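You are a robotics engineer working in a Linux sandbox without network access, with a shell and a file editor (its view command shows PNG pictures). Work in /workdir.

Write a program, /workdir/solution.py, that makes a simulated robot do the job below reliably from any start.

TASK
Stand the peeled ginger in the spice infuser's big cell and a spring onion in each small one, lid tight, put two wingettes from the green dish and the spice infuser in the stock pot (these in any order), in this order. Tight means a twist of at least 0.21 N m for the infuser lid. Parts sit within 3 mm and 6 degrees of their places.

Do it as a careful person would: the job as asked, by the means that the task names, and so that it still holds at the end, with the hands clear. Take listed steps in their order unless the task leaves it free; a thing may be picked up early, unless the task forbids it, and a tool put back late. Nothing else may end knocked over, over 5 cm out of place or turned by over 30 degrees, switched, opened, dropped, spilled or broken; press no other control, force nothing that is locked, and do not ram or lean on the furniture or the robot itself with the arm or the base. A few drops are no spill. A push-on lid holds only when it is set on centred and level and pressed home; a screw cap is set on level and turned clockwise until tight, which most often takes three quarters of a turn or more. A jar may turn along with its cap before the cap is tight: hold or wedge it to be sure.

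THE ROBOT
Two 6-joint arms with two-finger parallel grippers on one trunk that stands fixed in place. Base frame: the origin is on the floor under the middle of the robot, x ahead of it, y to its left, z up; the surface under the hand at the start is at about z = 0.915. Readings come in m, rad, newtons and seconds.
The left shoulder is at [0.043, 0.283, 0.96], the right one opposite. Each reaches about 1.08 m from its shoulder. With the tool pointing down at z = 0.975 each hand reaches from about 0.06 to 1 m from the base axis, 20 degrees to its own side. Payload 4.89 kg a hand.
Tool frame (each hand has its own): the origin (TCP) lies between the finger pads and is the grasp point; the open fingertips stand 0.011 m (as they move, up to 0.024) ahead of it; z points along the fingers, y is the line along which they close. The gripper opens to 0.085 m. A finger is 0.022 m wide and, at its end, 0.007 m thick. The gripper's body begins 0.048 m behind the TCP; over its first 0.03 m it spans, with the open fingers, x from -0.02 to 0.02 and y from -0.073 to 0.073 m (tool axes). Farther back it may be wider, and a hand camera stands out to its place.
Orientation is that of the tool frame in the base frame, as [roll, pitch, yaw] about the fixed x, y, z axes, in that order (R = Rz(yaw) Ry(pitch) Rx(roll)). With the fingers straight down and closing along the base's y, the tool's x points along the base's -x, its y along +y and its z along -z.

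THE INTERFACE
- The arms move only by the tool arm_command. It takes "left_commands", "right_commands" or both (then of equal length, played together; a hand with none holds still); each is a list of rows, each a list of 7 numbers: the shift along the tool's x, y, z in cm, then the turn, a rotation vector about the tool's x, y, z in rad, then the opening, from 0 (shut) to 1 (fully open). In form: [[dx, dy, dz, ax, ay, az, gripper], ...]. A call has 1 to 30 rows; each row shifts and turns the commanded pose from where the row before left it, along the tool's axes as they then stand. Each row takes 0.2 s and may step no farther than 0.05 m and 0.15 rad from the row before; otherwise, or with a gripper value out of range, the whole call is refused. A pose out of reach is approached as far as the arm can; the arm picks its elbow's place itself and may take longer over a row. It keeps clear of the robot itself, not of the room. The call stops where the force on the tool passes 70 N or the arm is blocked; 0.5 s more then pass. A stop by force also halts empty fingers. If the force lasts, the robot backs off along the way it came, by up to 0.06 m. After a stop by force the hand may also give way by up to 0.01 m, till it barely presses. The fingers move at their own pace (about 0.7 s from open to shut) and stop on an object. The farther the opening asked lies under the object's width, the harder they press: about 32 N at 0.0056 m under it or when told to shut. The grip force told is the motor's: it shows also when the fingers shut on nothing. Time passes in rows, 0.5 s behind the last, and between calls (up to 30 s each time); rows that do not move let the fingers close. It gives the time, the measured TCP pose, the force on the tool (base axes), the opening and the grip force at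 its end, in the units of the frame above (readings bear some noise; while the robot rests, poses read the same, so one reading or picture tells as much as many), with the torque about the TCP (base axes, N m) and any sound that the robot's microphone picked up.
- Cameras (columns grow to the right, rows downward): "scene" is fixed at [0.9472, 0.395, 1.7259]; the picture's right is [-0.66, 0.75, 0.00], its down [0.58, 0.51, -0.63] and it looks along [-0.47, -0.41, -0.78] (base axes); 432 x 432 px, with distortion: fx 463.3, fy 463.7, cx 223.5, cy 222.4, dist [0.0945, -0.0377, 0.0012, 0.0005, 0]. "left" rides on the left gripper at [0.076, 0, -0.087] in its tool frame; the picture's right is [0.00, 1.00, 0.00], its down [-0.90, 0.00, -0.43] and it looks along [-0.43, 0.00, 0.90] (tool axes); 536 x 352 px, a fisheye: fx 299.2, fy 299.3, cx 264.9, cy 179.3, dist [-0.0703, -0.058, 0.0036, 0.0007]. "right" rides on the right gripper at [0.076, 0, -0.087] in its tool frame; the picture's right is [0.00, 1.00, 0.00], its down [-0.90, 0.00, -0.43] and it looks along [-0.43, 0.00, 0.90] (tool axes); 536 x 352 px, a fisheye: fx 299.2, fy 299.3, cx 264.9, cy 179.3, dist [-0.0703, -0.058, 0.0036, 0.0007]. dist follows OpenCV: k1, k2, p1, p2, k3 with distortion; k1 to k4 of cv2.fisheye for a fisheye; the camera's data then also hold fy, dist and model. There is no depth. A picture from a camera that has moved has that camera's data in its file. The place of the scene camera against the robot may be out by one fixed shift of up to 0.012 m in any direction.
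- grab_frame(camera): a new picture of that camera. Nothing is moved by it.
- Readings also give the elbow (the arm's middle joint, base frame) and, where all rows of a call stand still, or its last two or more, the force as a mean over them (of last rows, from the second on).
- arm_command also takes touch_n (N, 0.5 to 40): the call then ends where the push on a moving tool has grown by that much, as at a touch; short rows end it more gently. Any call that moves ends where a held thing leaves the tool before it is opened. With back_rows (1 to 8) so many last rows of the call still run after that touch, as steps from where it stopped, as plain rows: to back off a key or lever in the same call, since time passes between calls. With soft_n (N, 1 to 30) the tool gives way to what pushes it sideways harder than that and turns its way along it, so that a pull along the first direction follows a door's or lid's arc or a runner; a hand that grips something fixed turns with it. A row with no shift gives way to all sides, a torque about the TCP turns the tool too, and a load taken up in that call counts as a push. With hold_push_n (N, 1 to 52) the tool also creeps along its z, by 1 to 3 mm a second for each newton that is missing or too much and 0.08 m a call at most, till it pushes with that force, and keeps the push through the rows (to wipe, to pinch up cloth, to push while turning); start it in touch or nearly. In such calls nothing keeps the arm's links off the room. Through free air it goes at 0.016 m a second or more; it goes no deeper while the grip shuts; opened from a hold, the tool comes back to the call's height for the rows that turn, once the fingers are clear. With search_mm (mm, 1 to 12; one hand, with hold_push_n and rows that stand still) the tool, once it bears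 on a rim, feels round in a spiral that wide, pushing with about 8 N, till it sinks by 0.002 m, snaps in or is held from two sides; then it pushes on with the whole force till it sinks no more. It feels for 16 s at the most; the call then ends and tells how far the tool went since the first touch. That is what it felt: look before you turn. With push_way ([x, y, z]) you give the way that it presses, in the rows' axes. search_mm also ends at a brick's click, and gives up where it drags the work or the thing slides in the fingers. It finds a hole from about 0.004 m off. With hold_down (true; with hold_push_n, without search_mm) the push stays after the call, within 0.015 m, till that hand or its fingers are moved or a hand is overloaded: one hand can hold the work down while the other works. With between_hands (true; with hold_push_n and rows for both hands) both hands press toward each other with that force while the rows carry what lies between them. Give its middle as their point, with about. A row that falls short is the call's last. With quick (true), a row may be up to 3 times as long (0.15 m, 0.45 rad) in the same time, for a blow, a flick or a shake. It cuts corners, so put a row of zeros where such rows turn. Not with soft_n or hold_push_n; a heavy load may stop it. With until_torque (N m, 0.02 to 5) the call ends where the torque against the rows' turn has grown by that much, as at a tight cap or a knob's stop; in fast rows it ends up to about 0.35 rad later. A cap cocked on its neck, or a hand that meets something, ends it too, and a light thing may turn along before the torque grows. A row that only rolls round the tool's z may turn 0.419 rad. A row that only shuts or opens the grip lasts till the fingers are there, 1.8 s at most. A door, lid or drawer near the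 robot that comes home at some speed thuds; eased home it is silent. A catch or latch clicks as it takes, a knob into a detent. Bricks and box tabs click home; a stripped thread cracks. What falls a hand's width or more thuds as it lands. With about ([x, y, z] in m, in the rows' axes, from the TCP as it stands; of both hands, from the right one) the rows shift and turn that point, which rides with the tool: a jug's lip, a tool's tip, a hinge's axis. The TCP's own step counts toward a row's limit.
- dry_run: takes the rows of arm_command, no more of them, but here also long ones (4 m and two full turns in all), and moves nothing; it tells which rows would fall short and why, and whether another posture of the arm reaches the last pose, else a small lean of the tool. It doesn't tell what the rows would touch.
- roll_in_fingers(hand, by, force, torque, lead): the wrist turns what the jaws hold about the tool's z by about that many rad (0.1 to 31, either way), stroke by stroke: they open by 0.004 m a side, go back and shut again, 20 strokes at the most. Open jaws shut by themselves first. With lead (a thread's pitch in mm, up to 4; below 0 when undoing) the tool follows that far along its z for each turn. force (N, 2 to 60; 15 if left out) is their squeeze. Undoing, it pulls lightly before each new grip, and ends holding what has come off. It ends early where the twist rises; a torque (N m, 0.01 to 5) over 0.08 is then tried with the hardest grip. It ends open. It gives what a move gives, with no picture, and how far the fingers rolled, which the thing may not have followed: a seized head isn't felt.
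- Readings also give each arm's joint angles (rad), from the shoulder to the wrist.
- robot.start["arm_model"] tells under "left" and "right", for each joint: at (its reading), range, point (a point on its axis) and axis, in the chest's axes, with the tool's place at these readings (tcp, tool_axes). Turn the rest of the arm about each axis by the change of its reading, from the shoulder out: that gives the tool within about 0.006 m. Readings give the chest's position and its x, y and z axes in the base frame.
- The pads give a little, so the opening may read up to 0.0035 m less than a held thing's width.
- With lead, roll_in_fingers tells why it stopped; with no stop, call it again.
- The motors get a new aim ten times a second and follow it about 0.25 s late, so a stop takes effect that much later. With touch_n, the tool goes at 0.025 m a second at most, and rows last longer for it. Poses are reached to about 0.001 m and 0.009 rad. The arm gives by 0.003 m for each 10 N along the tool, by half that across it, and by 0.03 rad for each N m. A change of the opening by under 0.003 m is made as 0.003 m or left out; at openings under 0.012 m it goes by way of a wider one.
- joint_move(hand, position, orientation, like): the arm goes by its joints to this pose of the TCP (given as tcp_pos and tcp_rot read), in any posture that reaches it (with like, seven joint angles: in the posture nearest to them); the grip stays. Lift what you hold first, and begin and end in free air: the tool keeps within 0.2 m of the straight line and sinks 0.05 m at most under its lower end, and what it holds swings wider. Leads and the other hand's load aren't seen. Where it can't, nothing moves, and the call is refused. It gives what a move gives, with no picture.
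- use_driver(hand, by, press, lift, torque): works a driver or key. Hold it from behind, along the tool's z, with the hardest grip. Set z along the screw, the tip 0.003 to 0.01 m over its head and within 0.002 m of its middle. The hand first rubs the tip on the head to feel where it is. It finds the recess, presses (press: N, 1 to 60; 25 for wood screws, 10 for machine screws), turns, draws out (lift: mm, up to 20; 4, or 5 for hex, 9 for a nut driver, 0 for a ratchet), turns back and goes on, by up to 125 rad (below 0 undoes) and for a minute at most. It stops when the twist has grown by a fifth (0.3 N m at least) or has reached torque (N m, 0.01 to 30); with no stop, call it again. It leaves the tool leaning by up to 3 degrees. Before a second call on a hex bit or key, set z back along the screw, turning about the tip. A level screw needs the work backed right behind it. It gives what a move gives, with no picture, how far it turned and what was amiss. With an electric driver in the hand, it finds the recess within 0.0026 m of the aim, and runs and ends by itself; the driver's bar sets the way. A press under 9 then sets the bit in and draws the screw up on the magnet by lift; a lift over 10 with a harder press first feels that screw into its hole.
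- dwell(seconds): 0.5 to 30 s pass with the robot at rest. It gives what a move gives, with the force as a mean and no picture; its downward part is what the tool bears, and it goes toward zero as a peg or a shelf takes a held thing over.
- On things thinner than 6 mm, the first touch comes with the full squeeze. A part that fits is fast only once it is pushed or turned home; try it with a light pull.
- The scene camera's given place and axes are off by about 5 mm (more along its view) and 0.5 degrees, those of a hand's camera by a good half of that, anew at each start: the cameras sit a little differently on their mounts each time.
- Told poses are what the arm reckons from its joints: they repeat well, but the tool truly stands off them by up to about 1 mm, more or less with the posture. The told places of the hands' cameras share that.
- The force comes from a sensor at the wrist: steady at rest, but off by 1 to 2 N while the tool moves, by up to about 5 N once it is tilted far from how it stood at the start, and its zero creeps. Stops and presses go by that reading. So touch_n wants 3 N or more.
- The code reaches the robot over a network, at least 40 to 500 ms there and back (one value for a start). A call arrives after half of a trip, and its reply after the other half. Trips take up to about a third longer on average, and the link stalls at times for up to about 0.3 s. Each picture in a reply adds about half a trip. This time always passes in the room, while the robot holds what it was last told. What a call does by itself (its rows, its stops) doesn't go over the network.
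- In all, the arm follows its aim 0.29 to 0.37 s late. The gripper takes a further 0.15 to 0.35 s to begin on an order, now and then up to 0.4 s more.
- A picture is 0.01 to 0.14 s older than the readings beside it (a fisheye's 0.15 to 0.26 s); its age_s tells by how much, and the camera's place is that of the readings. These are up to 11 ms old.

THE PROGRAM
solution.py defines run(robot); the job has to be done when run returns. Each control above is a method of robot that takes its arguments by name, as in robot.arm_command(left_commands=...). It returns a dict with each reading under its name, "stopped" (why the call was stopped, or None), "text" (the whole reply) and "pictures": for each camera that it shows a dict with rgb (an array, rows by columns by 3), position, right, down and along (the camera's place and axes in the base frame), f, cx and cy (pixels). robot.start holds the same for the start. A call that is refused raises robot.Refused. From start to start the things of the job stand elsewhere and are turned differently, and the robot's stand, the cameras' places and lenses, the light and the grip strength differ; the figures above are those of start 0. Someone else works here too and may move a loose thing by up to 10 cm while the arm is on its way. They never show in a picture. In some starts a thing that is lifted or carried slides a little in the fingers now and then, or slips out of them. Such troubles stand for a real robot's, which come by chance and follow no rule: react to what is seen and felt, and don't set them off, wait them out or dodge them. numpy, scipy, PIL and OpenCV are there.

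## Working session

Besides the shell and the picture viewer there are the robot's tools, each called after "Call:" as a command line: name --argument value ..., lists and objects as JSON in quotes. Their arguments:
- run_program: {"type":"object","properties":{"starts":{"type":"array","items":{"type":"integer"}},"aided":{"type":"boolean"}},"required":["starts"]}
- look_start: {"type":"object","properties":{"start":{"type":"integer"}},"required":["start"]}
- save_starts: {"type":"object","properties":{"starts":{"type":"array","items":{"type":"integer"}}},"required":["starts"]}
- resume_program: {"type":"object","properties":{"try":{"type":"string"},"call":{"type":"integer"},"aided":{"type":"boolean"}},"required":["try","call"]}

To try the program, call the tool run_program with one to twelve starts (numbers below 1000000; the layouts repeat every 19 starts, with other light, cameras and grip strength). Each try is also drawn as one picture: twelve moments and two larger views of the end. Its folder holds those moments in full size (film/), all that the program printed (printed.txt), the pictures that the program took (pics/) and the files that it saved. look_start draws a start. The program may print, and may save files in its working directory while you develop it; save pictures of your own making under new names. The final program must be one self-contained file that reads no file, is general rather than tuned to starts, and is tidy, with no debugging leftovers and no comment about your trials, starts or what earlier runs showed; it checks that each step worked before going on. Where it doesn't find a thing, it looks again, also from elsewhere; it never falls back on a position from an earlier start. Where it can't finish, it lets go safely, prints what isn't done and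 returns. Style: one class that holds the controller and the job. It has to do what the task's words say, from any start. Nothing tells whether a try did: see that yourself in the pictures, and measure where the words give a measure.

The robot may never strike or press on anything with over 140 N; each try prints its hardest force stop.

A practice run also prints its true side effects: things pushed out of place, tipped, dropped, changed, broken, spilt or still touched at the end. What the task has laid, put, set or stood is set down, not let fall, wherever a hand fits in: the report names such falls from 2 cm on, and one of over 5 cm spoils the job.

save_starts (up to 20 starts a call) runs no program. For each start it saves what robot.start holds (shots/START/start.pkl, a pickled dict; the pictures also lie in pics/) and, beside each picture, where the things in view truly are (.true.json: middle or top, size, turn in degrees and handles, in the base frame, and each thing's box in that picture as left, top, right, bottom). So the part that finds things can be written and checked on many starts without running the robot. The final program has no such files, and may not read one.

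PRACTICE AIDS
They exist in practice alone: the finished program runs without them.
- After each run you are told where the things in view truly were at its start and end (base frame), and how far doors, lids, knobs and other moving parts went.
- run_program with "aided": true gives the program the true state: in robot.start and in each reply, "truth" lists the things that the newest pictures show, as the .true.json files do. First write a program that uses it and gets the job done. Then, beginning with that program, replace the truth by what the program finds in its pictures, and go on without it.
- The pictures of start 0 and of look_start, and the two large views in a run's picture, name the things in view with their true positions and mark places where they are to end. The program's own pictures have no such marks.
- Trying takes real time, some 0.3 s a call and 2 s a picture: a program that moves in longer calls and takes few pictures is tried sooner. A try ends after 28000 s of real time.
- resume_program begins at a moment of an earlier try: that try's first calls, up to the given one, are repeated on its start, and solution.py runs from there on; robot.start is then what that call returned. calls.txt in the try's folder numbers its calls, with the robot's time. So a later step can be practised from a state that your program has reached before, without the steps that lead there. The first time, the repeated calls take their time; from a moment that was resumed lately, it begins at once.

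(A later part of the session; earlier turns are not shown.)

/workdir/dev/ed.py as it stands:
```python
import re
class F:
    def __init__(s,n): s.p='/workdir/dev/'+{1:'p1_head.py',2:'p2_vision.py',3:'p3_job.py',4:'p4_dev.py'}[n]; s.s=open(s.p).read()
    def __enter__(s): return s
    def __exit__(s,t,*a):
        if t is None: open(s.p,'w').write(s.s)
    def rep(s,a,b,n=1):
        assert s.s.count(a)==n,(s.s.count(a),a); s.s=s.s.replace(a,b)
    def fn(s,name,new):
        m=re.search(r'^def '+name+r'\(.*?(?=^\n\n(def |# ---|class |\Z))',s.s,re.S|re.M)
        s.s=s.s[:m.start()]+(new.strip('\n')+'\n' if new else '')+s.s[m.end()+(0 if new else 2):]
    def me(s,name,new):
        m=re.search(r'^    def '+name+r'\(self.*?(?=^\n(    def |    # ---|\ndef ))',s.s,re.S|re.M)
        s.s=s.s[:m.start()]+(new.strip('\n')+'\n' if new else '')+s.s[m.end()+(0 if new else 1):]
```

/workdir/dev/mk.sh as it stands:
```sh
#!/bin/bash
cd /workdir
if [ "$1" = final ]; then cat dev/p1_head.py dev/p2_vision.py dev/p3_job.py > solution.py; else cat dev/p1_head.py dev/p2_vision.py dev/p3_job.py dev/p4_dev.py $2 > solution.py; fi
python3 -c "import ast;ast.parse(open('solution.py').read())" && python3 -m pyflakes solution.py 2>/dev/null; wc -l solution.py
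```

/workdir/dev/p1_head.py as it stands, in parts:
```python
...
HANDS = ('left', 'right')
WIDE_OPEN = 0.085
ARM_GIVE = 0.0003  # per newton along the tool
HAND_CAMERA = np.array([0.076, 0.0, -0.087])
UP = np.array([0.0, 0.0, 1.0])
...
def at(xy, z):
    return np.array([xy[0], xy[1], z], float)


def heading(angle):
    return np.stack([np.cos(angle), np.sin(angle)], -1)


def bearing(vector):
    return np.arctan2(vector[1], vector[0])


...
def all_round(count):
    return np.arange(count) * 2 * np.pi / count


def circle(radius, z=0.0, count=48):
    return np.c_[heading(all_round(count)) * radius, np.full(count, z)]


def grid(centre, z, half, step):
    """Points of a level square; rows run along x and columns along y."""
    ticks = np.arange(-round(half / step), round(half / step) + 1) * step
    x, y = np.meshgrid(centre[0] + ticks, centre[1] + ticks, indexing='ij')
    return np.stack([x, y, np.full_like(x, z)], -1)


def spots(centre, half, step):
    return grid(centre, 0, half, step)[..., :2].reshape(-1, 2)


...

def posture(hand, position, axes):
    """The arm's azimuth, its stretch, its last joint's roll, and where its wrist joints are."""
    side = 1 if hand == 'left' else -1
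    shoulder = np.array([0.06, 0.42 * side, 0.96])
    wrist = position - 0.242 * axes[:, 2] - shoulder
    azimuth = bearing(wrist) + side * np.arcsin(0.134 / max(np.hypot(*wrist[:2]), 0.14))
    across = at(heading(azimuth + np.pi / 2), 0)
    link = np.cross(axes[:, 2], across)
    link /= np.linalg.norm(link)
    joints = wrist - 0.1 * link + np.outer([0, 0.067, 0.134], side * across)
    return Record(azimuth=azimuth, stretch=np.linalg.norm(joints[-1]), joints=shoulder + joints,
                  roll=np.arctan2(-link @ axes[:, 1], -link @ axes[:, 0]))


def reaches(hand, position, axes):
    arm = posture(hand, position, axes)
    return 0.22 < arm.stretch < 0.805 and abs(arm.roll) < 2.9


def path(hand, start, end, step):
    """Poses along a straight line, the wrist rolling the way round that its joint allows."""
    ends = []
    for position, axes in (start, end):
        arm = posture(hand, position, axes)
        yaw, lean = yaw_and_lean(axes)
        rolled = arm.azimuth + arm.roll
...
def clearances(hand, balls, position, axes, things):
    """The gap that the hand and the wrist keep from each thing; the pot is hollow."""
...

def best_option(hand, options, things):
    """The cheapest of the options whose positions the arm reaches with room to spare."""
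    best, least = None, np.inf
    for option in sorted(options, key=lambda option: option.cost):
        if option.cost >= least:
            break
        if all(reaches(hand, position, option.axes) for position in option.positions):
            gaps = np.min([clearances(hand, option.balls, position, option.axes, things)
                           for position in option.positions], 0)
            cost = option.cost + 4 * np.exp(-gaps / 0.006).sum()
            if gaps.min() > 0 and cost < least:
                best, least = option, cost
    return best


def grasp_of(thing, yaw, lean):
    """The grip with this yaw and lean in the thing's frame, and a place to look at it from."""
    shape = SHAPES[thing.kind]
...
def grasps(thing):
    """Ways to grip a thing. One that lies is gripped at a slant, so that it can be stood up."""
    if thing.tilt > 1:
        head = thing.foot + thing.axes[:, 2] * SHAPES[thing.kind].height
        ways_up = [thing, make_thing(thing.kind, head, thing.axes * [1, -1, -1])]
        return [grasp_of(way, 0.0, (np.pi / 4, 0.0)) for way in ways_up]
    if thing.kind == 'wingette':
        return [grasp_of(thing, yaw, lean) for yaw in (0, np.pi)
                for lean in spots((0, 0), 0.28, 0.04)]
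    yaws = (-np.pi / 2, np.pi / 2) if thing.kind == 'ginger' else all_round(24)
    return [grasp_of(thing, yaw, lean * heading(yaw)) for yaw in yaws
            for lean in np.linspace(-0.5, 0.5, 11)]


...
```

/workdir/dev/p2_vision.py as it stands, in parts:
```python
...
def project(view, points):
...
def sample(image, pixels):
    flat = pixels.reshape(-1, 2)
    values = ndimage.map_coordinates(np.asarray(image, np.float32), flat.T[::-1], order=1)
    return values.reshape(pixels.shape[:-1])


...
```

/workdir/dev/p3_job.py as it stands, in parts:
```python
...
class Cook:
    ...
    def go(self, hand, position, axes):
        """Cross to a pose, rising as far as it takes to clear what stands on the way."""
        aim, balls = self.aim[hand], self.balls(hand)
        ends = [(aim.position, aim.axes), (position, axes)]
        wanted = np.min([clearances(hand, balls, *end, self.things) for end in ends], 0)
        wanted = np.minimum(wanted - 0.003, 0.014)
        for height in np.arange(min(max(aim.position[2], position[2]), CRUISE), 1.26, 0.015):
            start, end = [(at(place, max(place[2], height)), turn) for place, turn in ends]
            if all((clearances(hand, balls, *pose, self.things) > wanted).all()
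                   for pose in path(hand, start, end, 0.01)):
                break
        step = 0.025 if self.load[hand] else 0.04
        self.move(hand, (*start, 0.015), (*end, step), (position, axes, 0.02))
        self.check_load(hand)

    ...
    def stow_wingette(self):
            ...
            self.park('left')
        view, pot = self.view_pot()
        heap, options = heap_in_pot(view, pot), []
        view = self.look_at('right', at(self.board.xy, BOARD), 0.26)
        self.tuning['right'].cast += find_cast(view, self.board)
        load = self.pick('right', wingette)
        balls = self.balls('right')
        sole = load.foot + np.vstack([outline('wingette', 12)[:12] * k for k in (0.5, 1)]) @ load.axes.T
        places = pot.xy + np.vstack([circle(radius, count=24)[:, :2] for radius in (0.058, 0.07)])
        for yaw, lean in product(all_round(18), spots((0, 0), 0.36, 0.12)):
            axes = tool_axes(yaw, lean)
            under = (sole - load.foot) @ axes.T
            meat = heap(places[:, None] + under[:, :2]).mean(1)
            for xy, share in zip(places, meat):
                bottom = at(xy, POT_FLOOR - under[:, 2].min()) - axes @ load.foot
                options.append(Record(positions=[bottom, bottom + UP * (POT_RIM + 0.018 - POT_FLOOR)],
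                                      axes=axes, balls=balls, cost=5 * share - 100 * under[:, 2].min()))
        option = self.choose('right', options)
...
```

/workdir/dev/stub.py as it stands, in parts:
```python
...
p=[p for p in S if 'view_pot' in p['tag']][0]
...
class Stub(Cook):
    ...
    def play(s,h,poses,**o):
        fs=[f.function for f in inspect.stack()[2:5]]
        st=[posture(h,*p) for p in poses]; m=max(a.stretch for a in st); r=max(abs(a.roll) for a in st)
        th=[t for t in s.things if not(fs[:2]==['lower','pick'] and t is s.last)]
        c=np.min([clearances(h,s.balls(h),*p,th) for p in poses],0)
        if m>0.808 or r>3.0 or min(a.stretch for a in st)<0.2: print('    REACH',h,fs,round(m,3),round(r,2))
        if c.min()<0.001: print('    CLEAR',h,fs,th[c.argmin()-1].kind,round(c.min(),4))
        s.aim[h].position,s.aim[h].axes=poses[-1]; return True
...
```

```bash
cd /workdir && grep -v "set_fingers" /tmp/s2 | sed 's/array//g' | awk '/^(9|11|13|16) /{p=1} /^(10|12|14|15|17|18) /{p=0} p' | cut -c1-150; grep -c FAIL /tmp/s1 /tmp/s2; python3 - <<'EOF'
import sys; sys.argv=['x']
exec(open('/workdir/dev/stub.py').read())
g=grid(ppot.xy,0.945,0.125,0.0007); px=project(pv,g)
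im=np.uint8(np.dstack([sample(p['pic']['rgb'][...,k],px) for k in (2,1,0)]))
h=cv2.applyColorMap(np.uint8(HEAP(g[...,:2])*255),cv2.COLORMAP_JET)
cv2.imwrite('pics/m.png',np.hstack([im[::-1,::-1],h[::-1,::-1]]))
EOF
```

```text
9 [ 0.88  -0.217]
   stow_infuser right None (([-0.009, -0.001]), -2.62, ([0.26, 0.15]), 'cost', 1.81) 0.0s
   plan_grasp right closed infuser (([ 0.563, -0.002]), -2.88, ([0.29 , 0.078]), 'cost', 1.84) 0.0s
   plan_grasp right closed infuser (([ 0.563, -0.002]), -2.88, ([0.29 , 0.078]), 'cost', 1.8) 0.0s
   set_down left None (([0.74 , 0.135]), 0.39, ([0., 0.]), 'cost', 2.49) 0.0s
    REACH right ['go', 'pick', 'stow_wingette'] 0.821 2.48
   stow_wingette right None (([-0.003, -0.067]), -1.75, ([ 0.12, -0.12]), 'cost', 1.24) 9.1s
    REACH right ['go', 'lower_into_pot', 'stow_wingette'] 0.843 1.78
   plan_grasp left wingette (([0.938, 0.218]), -1.5, ([0.16 , 0.011]), 'cost', 1.15) 0.0s
    REACH left ['go', 'pick', 'stow_wingette'] 0.824 1.4
   set_down left None (([0.739, 0.138]), -2.75, ([ 0.061, -0.148]), 'cost', 2.5) 0.0s
    REACH right ['go', 'pick', 'stow_wingette'] 0.821 2.48
   stow_wingette right None (([-0.003, -0.067]), -1.75, ([ 0.12, -0.12]), 'cost', 1.24) 7.5s
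    REACH right ['go', 'lower_into_pot', 'stow_wingette'] 0.843 1.78
11 [ 0.88  -0.117]
   stow_infuser right None (([-0.01 , -0.004]), -2.36, ([0.283, 0.283]), 'cost', 2.44) 0.0s
   plan_grasp right closed infuser (([ 0.565, -0.008]), -2.09, ([0.2  , 0.346]), 'cost', 2.41) 0.0s
   plan_grasp right closed infuser (([ 0.565, -0.008]), -2.09, ([0.2  , 0.346]), 'cost', 2.4) 0.0s
   set_down left None (([0.74 , 0.235]), 0.79, ([0., 0.]), 'cost', 3.14) 0.0s
   plan_grasp right wingette None 0.0s
  FAIL the right hand cannot get at the wingette
13 [ 0.83  -0.267]
   plan_grasp left infuser (([ 0.829, -0.042]), -0.05, ([ 0.3  , -0.016]), 'cost', 1.88) 0.0s
   plan_grasp left infuser (([ 0.829, -0.042]), -0.05, ([ 0.3  , -0.016]), 'cost', 1.8) 0.0s
   stow_infuser right None (([-0.005,  0.001]), -2.36, ([0.071, 0.071]), 'cost', 0.64) 0.0s
   set_down left None (([0.675, 0.085]), 0.39, ([0., 0.]), 'cost', 2.11) 0.0s
   stow_wingette right None (([0.054, 0.038]), 1.05, ([ 0.24, -0.12]), 'cost', 1.45) 10.7s
    REACH left ['go', 'pick', 'stow_wingette'] 0.821 1.35
   set_down left None (([0.675, 0.086]), -2.75, ([ 0.015, -0.037]), 'cost', 2.13) 0.0s
   stow_wingette right None (([0.054, 0.038]), 1.05, ([ 0.24, -0.12]), 'cost', 1.45) 9.6s
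16 [ 0.88  -0.267]
   stow_infuser right None (([-0.009,  0.007]), 2.62, ([ 0.26, -0.15]), 'cost', 1.81) 0.0s
   plan_grasp right closed infuser (([0.564, 0.004]), 2.62, ([ 0.26, -0.15]), 'cost', 1.81) 0.0s
   plan_grasp right closed infuser (([0.564, 0.004]), 2.62, ([ 0.26, -0.15]), 'cost', 1.8) 0.0s
    REACH left ['go', 'pick', 'stow_wingette'] 0.811 1.62
   set_down left None (([0.74 , 0.085]), 0.39, ([0., 0.]), 'cost', 2.17) 0.0s
    REACH right ['go', 'pick', 'stow_wingette'] 0.826 2.46
   stow_wingette right None (([-0.006, -0.067]), -2.09, ([ 0.24, -0.12]), 'cost', 2.13) 11.9s
    REACH right ['go', 'lower_into_pot', 'stow_wingette'] 0.849 2.06
   plan_grasp left wingette (([0.938, 0.17 ]), -1.5, ([ 0.168, -0.109]), 'cost', 1.39) 0.0s
    REACH left ['go', 'pick', 'stow_wingette'] 0.825 1.37
   plan_grasp left wingette (([0.938, 0.17 ]), -1.5, ([ 0.168, -0.109]), 'cost', 1.2) 0.0s
   set_down left None (([0.741, 0.089]), -2.75, ([-0.05 , -0.194]), 'cost', 2.18) 0.0s
    REACH right ['go', 'pick', 'stow_wingette'] 0.826 2.46
   stow_wingette right None (([-0.006, -0.067]), -2.09, ([ 0.24, -0.12]), 'cost', 2.13) 10.8s
    REACH right ['go', 'lower_into_pot', 'stow_wingette'] 0.849 2.06
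/tmp/s1:0
/tmp/s2:1
```

View /workdir/pics/m.png

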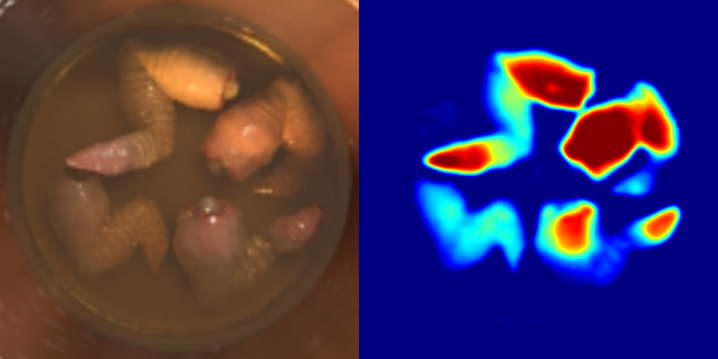

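```bash
cd /workdir && python3 - <<'EOF'
exec(open('/workdir/dev/ed.py').read())
with F(1) as f:
    f.fn('heading','''
def heading(angle):
    return np.array([np.cos(angle), np.sin(angle)]).T
''')
    f.fn('posture','''
def posture(hand, position, axes):
    """The arm's azimuth, its stretch, its last joint's roll, and where its wrist joints are."""
    side = 1 if hand == 'left' else -1
    shoulder = np.array([0.06, 0.42 * side, 0.96])
    wrist = position - 0.242 * axes[:, 2] - shoulder
    azimuth = bearing(wrist) + side * np.arcsin(0.134 / max(np.hypot(*wrist[:2]), 0.14))
    across = at(heading(azimuth + np.pi / 2), 0)
    roll = np.arctan2(*(across @ axes)[:2])
    joints = wrist + axes[:, :2] @ heading(roll) * 0.1 + np.outer([0, 0.067, 0.134], side * across)
    return Record(azimuth=azimuth, stretch=np.linalg.norm(joints[-1]), roll=roll,
                  joints=shoulder + joints)
''')
    f.fn('reaches','''
def reaches(hand, position, axes):
    arm = posture(hand, position, axes)
    return 0.22 < arm.stretch < FULL_STRETCH and abs(arm.roll) < 2.9


def within_reach(hand, position, axes):
    """The pose, drawn toward the shoulder if the arm does not stretch that far."""
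    arm = posture(hand, position, axes)
    return position - at(heading(arm.azimuth), 0) * 1.3 * max(arm.stretch - FULL_STRETCH, 0), axes
''')
    f.rep("WIDE_OPEN = 0.085\n","WIDE_OPEN = 0.085\nFULL_STRETCH = 0.805\n")
    f.rep('''        return [grasp_of(thing, yaw, lean) for yaw in (0, np.pi)
                for lean in spots((0, 0), 0.28, 0.04)]
''','''        return [grasp_of(thing, yaw, lean) for yaw in (0, np.pi)
                for lean in product(leans, 0.4 * leans)]
''')
    f.rep('''    if thing.kind == 'wingette':
        return [grasp_of''','''    leans = np.linspace(-0.5, 0.5, 11)
    if thing.kind == 'wingette':
        return [grasp_of''')
    f.rep('''    return [grasp_of(thing, yaw, lean * heading(yaw)) for yaw in yaws
            for lean in np.linspace(-0.5, 0.5, 11)]''','''    return [grasp_of(thing, yaw, lean * heading(yaw)) for yaw, lean in product(yaws, leans)]''')
    f.fn('best_option','''
def best_option(hand, options, things):
    """The cheapest of the options whose positions the arm reaches with room to spare."""
    best, least = None, np.inf
    for option in sorted(options, key=lambda option: option.cost):
        if option.cost >= least:
            break
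        gaps = 1.0
        for position in option.positions:
            gaps = np.minimum(gaps, clearances(hand, option.balls, position, option.axes, things))
            cost = option.cost + 4 * np.exp(-gaps / 0.006).sum()
            if gaps.min() < 0 or cost >= least or not reaches(hand, position, option.axes):
                break
        else:
            best, least = option, cost
    return best
''')
with F(3) as f:
    f.rep('''            start, end = [(at(place, max(place[2], height)), turn) for place, turn in ends]
            if all((clearances(hand, balls, *pose, self.things) > wanted).all()
                   for pose in path(hand, start, end, 0.01)):
''','''            start, end = [within_reach(hand, at(place, max(place[2], height)), turn)
                          for place, turn in ends]
            if all((clearances(hand, balls, *pose, self.things) > wanted).all()
                   for pose in path(hand, start, end, 0.01)):
''')
    f.rep("circle(radius, count=24)[:, :2] for radius in (0.058, 0.07)","circle(radius, count=18)[:, :2] for radius in (0.058, 0.07)")
    f.rep("product(all_round(18), spots((0, 0), 0.36, 0.12))","product(all_round(12), spots((0, 0), 0.36, 0.12))")
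s=open('/workdir/dev/stub.py').read().replace("if c.min()<0.001:","if c.min()<0.001 and 'grip' not in fs:"); open('/workdir/dev/stub.py','w').write(s)
EOF
(python3 dev/stub.py 0 1 2 3 4 5 6 7 8 > /tmp/s1 2>&1 & python3 dev/stub.py 9 10 11 12 13 14 15 16 17 18 >/tmp/s2 2>&1; wait; cat /tmp/s1 /tmp/s2 | sed 's/array//g' | grep -v "set_down left None (" | grep -v "closed infuser (\|stow_infuser r" | uniq -w 60 | head -100); dev/mk.sh dev
```

```text
0 [ 0.68  -0.217]
    REACH left ['go', 'set_down', 'bring_infuser'] 0.63 3.12
    REACH left ['go', '<module>'] 0.76 3.13
    REACH left ['go', 'pick', '<module>'] 0.715 3.1
    REACH left ['go', '<module>'] 0.72 3.13
    REACH right ['go', 'lower_into_pot', 'stow_infuser'] 0.786 3.1
    REACH right ['go', 'park', 'stow_wingette'] 0.749 3.08
    REACH left ['go', 'pick', 'stow_wingette'] 0.802 3.08
    REACH left ['go', 'set_down', 'stow_wingette'] 0.778 3.1
    REACH right ['go', 'look_at', 'stow_wingette'] 0.853 3.1
    REACH right ['go', 'pick', 'stow_wingette'] 0.89 3.09
   stow_wingette right None (([-0.038, -0.054]), -2.62, ([ 0.12, -0.24]), 'cost', 1.27) 3.1s
    REACH right ['go', 'lower_into_pot', 'stow_wingette'] 0.854 3.09
    REACH right ['go', 'park', 'stow_wingette'] 0.662 3.09
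   plan_grasp left wingette (([0.738, 0.22 ]), -1.5, ([ 0.167, -0.089]), 'cost', 1.33) 0.0s
    REACH left ['go', 'set_down', 'stow_wingette'] 0.79 3.12
    REACH left ['go', 'park', 'stow_wingette'] 0.655 3.13
    REACH right ['go', 'look_at', 'stow_wingette'] 0.853 3.1
    REACH right ['go', 'pick', 'stow_wingette'] 0.89 3.09
   stow_wingette right None (([-0.038, -0.054]), -2.62, ([ 0.12, -0.24]), 'cost', 1.27) 3.0s
    REACH right ['go', 'lower_into_pot', 'stow_wingette'] 0.854 3.09
1 [ 0.73  -0.317]
    REACH left ['go', 'pick', '<module>'] 0.803 3.13
    REACH left ['lower', 'pick', '<module>'] 0.809 1.84
    REACH left ['go', '<module>'] 0.802 3.14
    REACH left ['go', 'pick', '<module>'] 0.779 3.07
    REACH left ['go', '<module>'] 0.784 3.1
    REACH right ['go', 'lower_into_pot', 'stow_infuser'] 0.798 3.13
    REACH right ['go', 'park', 'stow_wingette'] 0.748 3.09
   plan_grasp left wingette (([0.72 , 0.118]), 1.5, ([ 0.193, -0.114]), 'cost', 1.54) 0.0s
    REACH left ['go', 'pick', 'stow_wingette'] 0.802 3.13
   plan_grasp left wingette (([0.72 , 0.118]), 1.5, ([ 0.193, -0.114]), 'cost', 1.34) 0.0s
    REACH left ['go', 'set_down', 'stow_wingette'] 0.799 3.12
    REACH right ['go', 'look_at', 'stow_wingette'] 0.852 3.11
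   stow_wingette right None (([-0.038, -0.054]), -2.62, ([ 0.12, -0.24]), 'cost', 1.04) 2.8s
    REACH right ['go', 'park', 'stow_wingette'] 0.678 3.12
   plan_grasp left wingette None 0.1s
  FAIL the left hand cannot get at the wingette
2 [ 0.68  -0.267]
    REACH left ['go', 'set_down', 'bring_infuser'] 0.815 3.11
    REACH left ['go', 'pick', '<module>'] 0.77 3.1
    REACH left ['go', 'pick', '<module>'] 0.74 3.11
    REACH left ['go', '<module>'] 0.745 3.09
    REACH right ['go', 'lower_into_pot', 'stow_infuser'] 0.799 3.13
    REACH right ['go', 'park', 'stow_wingette'] 0.767 3.1
    REACH left ['go', 'pick', 'stow_wingette'] 0.803 3.14
    REACH left ['go', 'set_down', 'stow_wingette'] 0.793 3.13
    REACH right ['go', 'look_at', 'stow_wingette'] 0.83 3.14
    REACH right ['go', 'pick', 'stow_wingette'] 0.842 3.13
   stow_wingette right None (([-0.038, -0.054]), -2.62, ([ 0.12, -0.24]), 'cost', 1.27) 2.8s
    REACH right ['go', 'lower_into_pot', 'stow_wingette'] 0.822 3.1
    REACH right ['go', 'park', 'stow_wingette'] 0.656 3.12
   plan_grasp left wingette (([0.737, 0.17 ]), -1.5, ([ 0.206, -0.086]), 'cost', 1.54) 0.0s
    REACH left ['go', 'set_down', 'stow_wingette'] 0.791 3.12
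    REACH left ['go', 'park', 'stow_wingette'] 0.685 3.09
    REACH right ['go', 'look_at', 'stow_wingette'] 0.83 3.14
    REACH right ['go', 'pick', 'stow_wingette'] 0.842 3.13
   stow_wingette right None (([-0.038, -0.054]), -2.62, ([ 0.12, -0.24]), 'cost', 1.27) 2.7s
    REACH right ['go', 'lower_into_pot', 'stow_wingette'] 0.822 3.1
3 [ 0.68  -0.167]
    REACH right ['go', 'look_at', 'stow_wingette'] 0.866 3.11
    REACH right ['go', 'pick', 'stow_wingette'] 0.901 3.12
   stow_wingette right None (([-0.038, -0.054]), -2.62, ([ 0.12, -0.24]), 'cost', 1.27) 2.6s
    REACH right ['go', 'lower_into_pot', 'stow_wingette'] 0.866 3.13
    REACH right ['go', 'park', 'stow_wingette'] 0.671 3.11
    REACH left ['go', 'set_down', 'stow_wingette'] 0.787 3.14
    REACH left ['go', 'park', 'stow_wingette'] 0.614 3.08
    REACH right ['go', 'look_at', 'stow_wingette'] 0.866 3.11
    REACH right ['go', 'pick', 'stow_wingette'] 0.901 3.12
   stow_wingette right None (([-0.038, -0.054]), -2.62, ([ 0.12, -0.24]), 'cost', 1.27) 2.4s
    REACH right ['go', 'lower_into_pot', 'stow_wingette'] 0.866 3.13
4 [ 0.68  -0.267]
    REACH left ['go', 'set_down', 'bring_infuser'] 0.7 3.12
    REACH left ['go', 'pick', '<module>'] 0.756 3.14
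    REACH left ['go', '<module>'] 0.775 3.07
    REACH left ['go', 'pick', '<module>'] 0.738 3.12
    REACH left ['go', '<module>'] 0.744 3.1
    REACH right ['go', 'lower_into_pot', 'stow_infuser'] 0.799 3.13
    REACH right ['go', 'park', 'stow_wingette'] 0.767 3.1
    REACH left ['go', 'pick', 'stow_wingette'] 0.803 3.14
    REACH left ['go', 'set_down', 'stow_wingette'] 0.793 3.12
    REACH right ['go', 'look_at', 'stow_wingette'] 0.834 3.13
    REACH right ['go', 'pick', 'stow_wingette'] 0.856 3.12
   stow_wingette right None (([-0.038, -0.054]), -2.62, ([ 0.12, -0.24]), 'cost', 1.27) 3.3s
    REACH right ['go', 'lower_into_pot', 'stow_wingette'] 0.829 3.11
    REACH right ['go', 'park', 'stow_wingette'] 0.656 3.12
   plan_grasp left wingette (([0.737, 0.17 ]), -1.5, ([ 0.206, -0.086]), 'cost', 1.54) 0.0s
    REACH left ['go', 'set_down', 'stow_wingette'] 0.791 3.14
    REACH left ['go', 'park', 'stow_wingette'] 0.679 3.07
    REACH right ['go', 'look_at', 'stow_wingette'] 0.834 3.13
    REACH right ['go', 'pick', 'stow_wingette'] 0.856 3.12
   stow_wingette right None (([-0.038, -0.054]), -2.62, ([ 0.12, -0.24]), 'cost', 1.27) 2.7s
    REACH right ['go', 'lower_into_pot', 'stow_wingette'] 0.829 3.11
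5 [ 0.721 -0.254]
    REACH left ['go', 'pick', '<module>'] 0.799 3.08
    REACH left ['go', '<module>'] 0.803 3.1
    REACH left ['go', 'pick', '<module>'] 0.777 3.12
    REACH left ['go', '<module>'] 0.782 3.14
    REACH right ['go', 'lower_into_pot', 'stow_infuser'] 0.808 3.12
    REACH right ['go', 'park', 'stow_wingette'] 0.762 3.14
1354 solution.py
```

```bash
cd /workdir && python3 - <<'EOF'
exec(open('/workdir/dev/ed.py').read())
with F(1) as f:
    f.rep("roll = np.arctan2(*(across @ axes)[:2])","roll = np.arctan2(-across @ axes[:, 0], across @ axes[:, 1])")
EOF
cat > dev/allstub.sh <<'EOF'
cd /workdir; (python3 dev/stub.py 0 1 2 3 4 5 6 7 8 > /tmp/s1 2>&1 & python3 dev/stub.py 9 10 11 12 13 14 15 16 17 18 >/tmp/s2 2>&1; wait; cat /tmp/s1 /tmp/s2 | sed 's/array//g' | grep -v "set_down left None (" | grep -v "closed infuser (\|stow_infuser r" | uniq -w 60 | grep -E "${1:-.}" | head -70)
EOF
bash dev/allstub.sh; dev/mk.sh dev
```

```text
0 [ 0.68  -0.217]
   stow_wingette right None (([-0.038, -0.054]), -2.62, ([ 0.12, -0.24]), 'cost', 1.27) 2.8s
1 [ 0.73  -0.317]
   stow_wingette right None (([-0.038, -0.054]), -2.62, ([ 0.12, -0.24]), 'cost', 1.04) 3.3s
2 [ 0.68  -0.267]
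   stow_wingette right None (([-0.038, -0.054]), -2.62, ([ 0.12, -0.24]), 'cost', 1.27) 2.8s
3 [ 0.68  -0.167]
   stow_wingette right None (([-0.038, -0.054]), -2.62, ([ 0.12, -0.24]), 'cost', 1.27) 3.3s
4 [ 0.68  -0.267]
   stow_wingette right None (([-0.038, -0.054]), -2.62, ([ 0.12, -0.24]), 'cost', 1.27) 2.2s
5 [ 0.721 -0.254]
   stow_wingette right None (([-0.038, -0.054]), -2.62, ([ 0.12, -0.24]), 'cost', 1.27) 2.9s
6 [ 0.83  -0.217]
   stow_wingette right None (([-0.038, -0.054]), -2.62, ([ 0.12, -0.24]), 'cost', 1.27) 2.6s
7 [ 0.78  -0.167]
   stow_wingette right None (([-0.038, -0.054]), -2.62, ([ 0.12, -0.24]), 'cost', 1.27) 2.8s
8 [ 0.78  -0.267]
   stow_wingette right None (([-0.038, -0.054]), -2.62, ([ 0.12, -0.24]), 'cost', 1.04) 3.2s
9 [ 0.88  -0.217]
   stow_wingette right None (([-0.038, -0.055]), -2.62, ([ 0.12, -0.24]), 'cost', 1.32) 2.8s
   plan_grasp left wingette (([0.939, 0.22 ]), -1.5, ([ 0.127, -0.091]), 'cost', 1.13) 0.0s
   stow_wingette right None (([-0.038, -0.055]), -2.62, ([ 0.12, -0.24]), 'cost', 1.32) 2.1s
10 [ 0.73  -0.167]
   stow_wingette right None (([-0.038, -0.054]), -2.62, ([ 0.12, -0.24]), 'cost', 1.27) 2.8s
11 [ 0.88  -0.117]
   plan_grasp right wingette (([0.734, 0.229]), 0.79, ([0.283, 0.283]), 'cost', 2.68) 0.1s
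   stow_wingette right None (([-0.02 , -0.064]), -2.09, ([ 0.24, -0.24]), 'cost', 2.27) 3.3s
   plan_grasp right wingette (([0.734, 0.229]), 0.79, ([0.283, 0.283]), 'cost', 2.68) 0.0s
   stow_wingette right None (([-0.02 , -0.064]), -2.09, ([ 0.24, -0.24]), 'cost', 2.27) 2.2s
12 [ 0.88  -0.217]
   stow_wingette right None (([-0.038, -0.055]), -2.62, ([ 0.12, -0.24]), 'cost', 1.32) 2.5s
   plan_grasp left wingette (([0.944, 0.215]), -1.52, ([ 0.165, -0.091]), 'cost', 1.33) 0.0s
   stow_wingette right None (([-0.038, -0.055]), -2.62, ([ 0.12, -0.24]), 'cost', 1.32) 1.8s
13 [ 0.83  -0.267]
   plan_grasp left infuser (([ 0.829, -0.042]), -0.05, ([ 0.3  , -0.016]), 'cost', 1.88) 0.0s
   stow_wingette right None (([-0.038, -0.054]), -2.62, ([ 0.12, -0.24]), 'cost', 1.27) 2.9s
14 [ 0.78  -0.267]
   stow_wingette right None (([-0.038, -0.054]), -2.62, ([ 0.12, -0.24]), 'cost', 1.27) 2.6s
15 [ 0.68  -0.217]
   stow_wingette right None (([-0.038, -0.054]), -2.62, ([ 0.12, -0.24]), 'cost', 1.27) 2.8s
16 [ 0.88  -0.267]
   stow_wingette right None (([-0.038, -0.054]), -2.62, ([ 0.12, -0.24]), 'cost', 1.27) 2.4s
   plan_grasp left wingette (([0.939, 0.17 ]), 1.64, ([ 0.127, -0.091]), 'cost', 1.14) 0.0s
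    REACH left ['lower', 'pick', 'stow_wingette'] 0.81 1.76
   stow_wingette right None (([-0.038, -0.054]), -2.62, ([ 0.12, -0.24]), 'cost', 1.27) 2.3s
17 [ 0.78  -0.167]
   stow_wingette right None (([-0.038, -0.054]), -2.62, ([ 0.12, -0.24]), 'cost', 1.27) 3.5s
18 [ 0.78  -0.167]
   stow_wingette right None (([-0.038, -0.054]), -2.62, ([ 0.12, -0.24]), 'cost', 1.27) 2.9s
1354 solution.py
```

```bash
cd /workdir && wc -l dev/p*.py && cat dev/p1_head.py
```

```text
  265 dev/p1_head.py
  420 dev/p2_vision.py
  610 dev/p3_job.py
   59 dev/p4_dev.py
 1354 total
"""Fill the spice infuser, screw its lid tight, and put it and two wingettes in the stock pot.

The left hand works at the board and the dish. The right hand holds the infuser
against the final twist and serves the pot. Lengths are in m, angles in rad.
"""
from itertools import combinations, product
from types import SimpleNamespace as Record

import cv2
import numpy as np
from scipy import ndimage
from scipy.optimize import least_squares, minimize
from scipy.spatial.transform import Rotation

HANDS = ('left', 'right')
WIDE_OPEN = 0.085
FULL_STRETCH = 0.805
ARM_GIVE = 0.0003  # per newton along the tool
HAND_CAMERA = np.array([0.076, 0.0, -0.087])
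UP = np.array([0.0, 0.0, 1.0])

# Heights in the base frame.
COUNTER = 0.915
BOARD = COUNTER + 0.008
DISH_FLOOR = COUNTER + 0.005
DIVIDERS = COUNTER + 0.053
RIM = COUNTER + 0.059
LID_LOOSE = COUNTER + 0.054
LID_TIGHT = COUNTER + 0.051
POT_FLOOR = COUNTER + 0.005
POT_RIM = COUNTER + 0.175
CANISTER_TOP = COUNTER + 0.151
CRUISE = COUNTER + 0.135

# Each loose thing: its half widths, its height, and how far over its foot the fingertips grip.
SHAPES = {
    'ginger': Record(radii=(0.008, 0.015), height=0.049, pinch=0.041),
    'onion': Record(radii=(0.0065, 0.0065), height=0.049, pinch=0.041),
    'lid': Record(radii=(0.03, 0.03), height=0.028, pinch=0.0175),
    'infuser': Record(radii=(0.027, 0.027), height=0.06, pinch=0.036),
    'closed infuser': Record(radii=(0.03, 0.03), height=0.079, pinch=0.0685),
    'wingette': Record(radii=(0.038, 0.017), height=0.022, pinch=0.003),
}
PIECES = ('ginger', 'onion')
LID_RADIUS, SKIRT_HEIGHT, KNOB_RADIUS = 0.03, 0.0115, 0.011

# What goes in each cell, its bearing from the middle small cell, its distance from the axis.
CELLS = [Record(kind='ginger', bearing=np.pi, out=0.0118)]
CELLS += [Record(kind='onion', bearing=turn * np.pi / 3, out=0.0164) for turn in (-1, 0, 1)]

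# The twist in N m that the lid has to bear: the 0.21 asked for, with a margin for the sensor.
TIGHT = 0.33


# ---------------------------------------------------------------- geometry

def at(xy, z):
    return np.array([xy[0], xy[1], z], float)


def heading(angle):
    return np.array([np.cos(angle), np.sin(angle)]).T


def bearing(vector):
    return np.arctan2(vector[1], vector[0])


def gap(a, b):
    return float(np.hypot(a[0] - b[0], a[1] - b[1]))


def wrap(angle, period=2 * np.pi):
    return (angle + period / 2) % period - period / 2


def turned(vector):
    return cv2.Rodrigues(np.array(vector, float))[0]


def turn_between(first, second):
    return Rotation.from_matrix(first.T @ second).as_rotvec()


def all_round(count):
    return np.arange(count) * 2 * np.pi / count


def circle(radius, z=0.0, count=48):
    return np.c_[heading(all_round(count)) * radius, np.full(count, z)]


def grid(centre, z, half, step):
    """Points of a level square; rows run along x and columns along y."""
    ticks = np.arange(-round(half / step), round(half / step) + 1) * step
    x, y = np.meshgrid(centre[0] + ticks, centre[1] + ticks, indexing='ij')
    return np.stack([x, y, np.full_like(x, z)], -1)


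def spots(centre, half, step):
    return grid(centre, 0, half, step)[..., :2].reshape(-1, 2)


def outline(kind, count=32):
    """The lower and upper edge of a thing in its own frame, whose origin is its foot."""
    shape = SHAPES[kind]
    return np.vstack([circle(np.array(shape.radii), z, count) for z in (0, shape.height)])


def make_thing(kind, foot, axes, **more):
    """A loose thing in a pose. Seen from above, it lies within radius of the line xy +- spine."""
    points = foot + outline(kind) @ axes.T
    xy = points.mean(0)[:2]
    ways = np.linalg.svd(points[:, :2] - xy, full_matrices=False)[2]
    long, wide = ((points[:, :2] - xy) @ ways.T).max(0)
    return Record(kind=kind, foot=foot, axes=axes, yaw=bearing(axes[:, 0]), xy=xy,
                  tilt=np.arccos(np.clip(axes[2, 2], -1, 1)), top=points[:, 2].max(),
                  radius=wide, spine=ways[0] * (long - wide), **more)


def cell_place(infuser, cell):
    return infuser.xy + heading(infuser.yaw + cell.bearing) * cell.out


# ---------------------------------------------------------------- hands and arms

def tool_axes(yaw, lean=(0.0, 0.0)):
    """Fingers down, the camera looking toward yaw, the fingertips swung toward lean."""
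    return turned([lean[1], -lean[0], 0]) @ turned(UP * yaw) * [-1, 1, -1]


def yaw_and_lean(axes):
    z = axes[:, 2]
    lean = heading(bearing(z)) * np.arctan2(np.hypot(z[0], z[1]), -z[2])
    return bearing(-turned([-lean[1], lean[0], 0]) @ axes[:, 0]), lean


def fingertip(opening):
    """How far the fingertips stand ahead of the TCP."""
    return np.sqrt(0.0572 ** 2 - (opening / 2 - 0.0062) ** 2) - 0.0332


def posture(hand, position, axes):
    """The arm's azimuth, its stretch, its last joint's roll, and where its wrist joints are."""
    side = 1 if hand == 'left' else -1
    shoulder = np.array([0.06, 0.42 * side, 0.96])
    wrist = position - 0.242 * axes[:, 2] - shoulder
    azimuth = bearing(wrist) + side * np.arcsin(0.134 / max(np.hypot(*wrist[:2]), 0.14))
    across = at(heading(azimuth + np.pi / 2), 0)
    roll = np.arctan2(-across @ axes[:, 0], across @ axes[:, 1])
    joints = wrist + axes[:, :2] @ heading(roll) * 0.1 + np.outer([0, 0.067, 0.134], side * across)
    return Record(azimuth=azimuth, stretch=np.linalg.norm(joints[-1]), roll=roll,
                  joints=shoulder + joints)


def reaches(hand, position, axes):
    arm = posture(hand, position, axes)
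    return 0.22 < arm.stretch < FULL_STRETCH and abs(arm.roll) < 2.9


def within_reach(hand, position, axes):
    """The pose, drawn toward the shoulder if the arm does not stretch that far."""
    arm = posture(hand, position, axes)
    return position - at(heading(arm.azimuth), 0) * 1.3 * max(arm.stretch - FULL_STRETCH, 0), axes


def path(hand, start, end, step):
    """Poses along a straight line, the wrist rolling the way round that its joint allows."""
    ends = []
    for position, axes in (start, end):
        arm = posture(hand, position, axes)
        yaw, lean = yaw_and_lean(axes)
        rolled = arm.azimuth + arm.roll
        ends.append(np.r_[position, rolled + wrap(yaw - rolled), lean])
    change = ends[1] - ends[0]
    count = max(np.linalg.norm(change[:3]) / step, (abs(change[3]) + np.hypot(*change[4:])) / 0.14)
    return [(x[:3], tool_axes(x[3], x[4:])) for x in np.linspace(*ends, int(count) + 2)[1:]]


def hand_balls(opening):
    """The hand as balls (x, y, z, radius) in the tool frame."""
    tip = fingertip(opening)
    balls = [(0, 0, z, 0.044) for z in (-0.11, -0.15, -0.19, -0.24)]
    balls += [(0, 0, -0.07, 0.025), (0.083, 0, -0.1, 0.028), (0.055, 0, -0.12, 0.02)]
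    for side in (-1, 1):
        balls += [(x, side * (opening / 2 + 0.004), tip - back, 0.005)
                  for x in (-0.007, 0.007) for back in (0.004, 0.018, 0.032)]
        balls += [(0, side * (opening / 2 + 0.01), tip - 0.052, 0.017),
                  (0, side * (0.033 + 0.27 * opening), -0.042, 0.019),
                  (0, side * 0.052, -0.066, 0.022), (0, side * 0.026, -0.07, 0.025)]
    return np.array(balls)


def clearances(hand, balls, position, axes, things):
    """The gap that the hand and the wrist keep from each thing; the pot is hollow."""
    points = np.vstack([position + balls[:, :3] @ axes.T, posture(hand, position, axes).joints])
    radii = np.r_[balls[:, 3], [0.05] * 3]
    gaps = [1.0]
    for thing in things:
        offsets = points[:, :2] - thing.xy
        along = np.clip(offsets @ thing.spine / (thing.spine @ thing.spine + 1e-9), -1, 1)
        out = np.hypot(*(offsets - np.outer(along, thing.spine)).T) - thing.radius
        if thing.kind == 'pot':
            out = np.maximum(out, -0.011 - out)
        over = points[:, 2] - thing.top
        apart = np.where((out > 0) & (over > 0), np.hypot(out, over), np.maximum(out, over))
        gaps.append((apart - radii).min())
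    return np.array(gaps)


def best_option(hand, options, things):
    """The cheapest of the options whose positions the arm reaches with room to spare."""
    best, least = None, np.inf
    for option in sorted(options, key=lambda option: option.cost):
        if option.cost >= least:
            break
        gaps = 1.0
        for position in option.positions:
            gaps = np.minimum(gaps, clearances(hand, option.balls, position, option.axes, things))
            cost = option.cost + 4 * np.exp(-gaps / 0.006).sum()
            if gaps.min() < 0 or cost >= least or not reaches(hand, position, option.axes):
                break
        else:
            best, least = option, cost
    return best


def grasp_of(thing, yaw, lean):
    """The grip with this yaw and lean in the thing's frame, and a place to look at it from."""
    shape = SHAPES[thing.kind]
    by_knob = thing.kind in ('lid', 'closed infuser')
    width = 2 * (KNOB_RADIUS if by_knob else np.linalg.norm(shape.radii * heading(yaw)[::-1]))
    opening = width + (0.016 if thing.kind == 'wingette' else 0.024)
    axes = thing.axes @ tool_axes(yaw, lean)
    position = thing.foot + thing.axes[:, 2] * shape.pinch - axes[:, 2] * fingertip(width)
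    corner = 0.011 * abs(axes[2, 0]) + width / 2 * abs(axes[2, 1])
    if thing.tilt > 1:
        position[2] += max(corner + 0.002 - shape.radii[0], 0)
    else:
        position[2] += 0.6 * corner
    lookout = at(position - 0.02 * axes[:, 0], thing.top + min(0.025 + shape.height, 0.06))
    return Record(thing=thing, positions=[position, lookout], axes=axes, width=width,
                  opening=opening, balls=hand_balls(opening), cost=6 * np.hypot(*lean))


def grasps(thing):
    """Ways to grip a thing. One that lies is gripped at a slant, so that it can be stood up."""
    if thing.tilt > 1:
        head = thing.foot + thing.axes[:, 2] * SHAPES[thing.kind].height
        ways_up = [thing, make_thing(thing.kind, head, thing.axes * [1, -1, -1])]
        return [grasp_of(way, 0.0, (np.pi / 4, 0.0)) for way in ways_up]
    leans = np.linspace(-0.5, 0.5, 11)
    if thing.kind == 'wingette':
        return [grasp_of(thing, yaw, lean) for yaw in (0, np.pi)
                for lean in product(leans, 0.4 * leans)]
    yaws = (-np.pi / 2, np.pi / 2) if thing.kind == 'ginger' else all_round(24)
    return [grasp_of(thing, yaw, lean * heading(yaw)) for yaw, lean in product(yaws, leans)]


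def placing(load, foot, yaw):
    """The tool's pose that stands the load upright with its foot there."""
    axes = turned(UP * yaw) @ load.axes.T
    return foot - axes @ load.foot, axes
```

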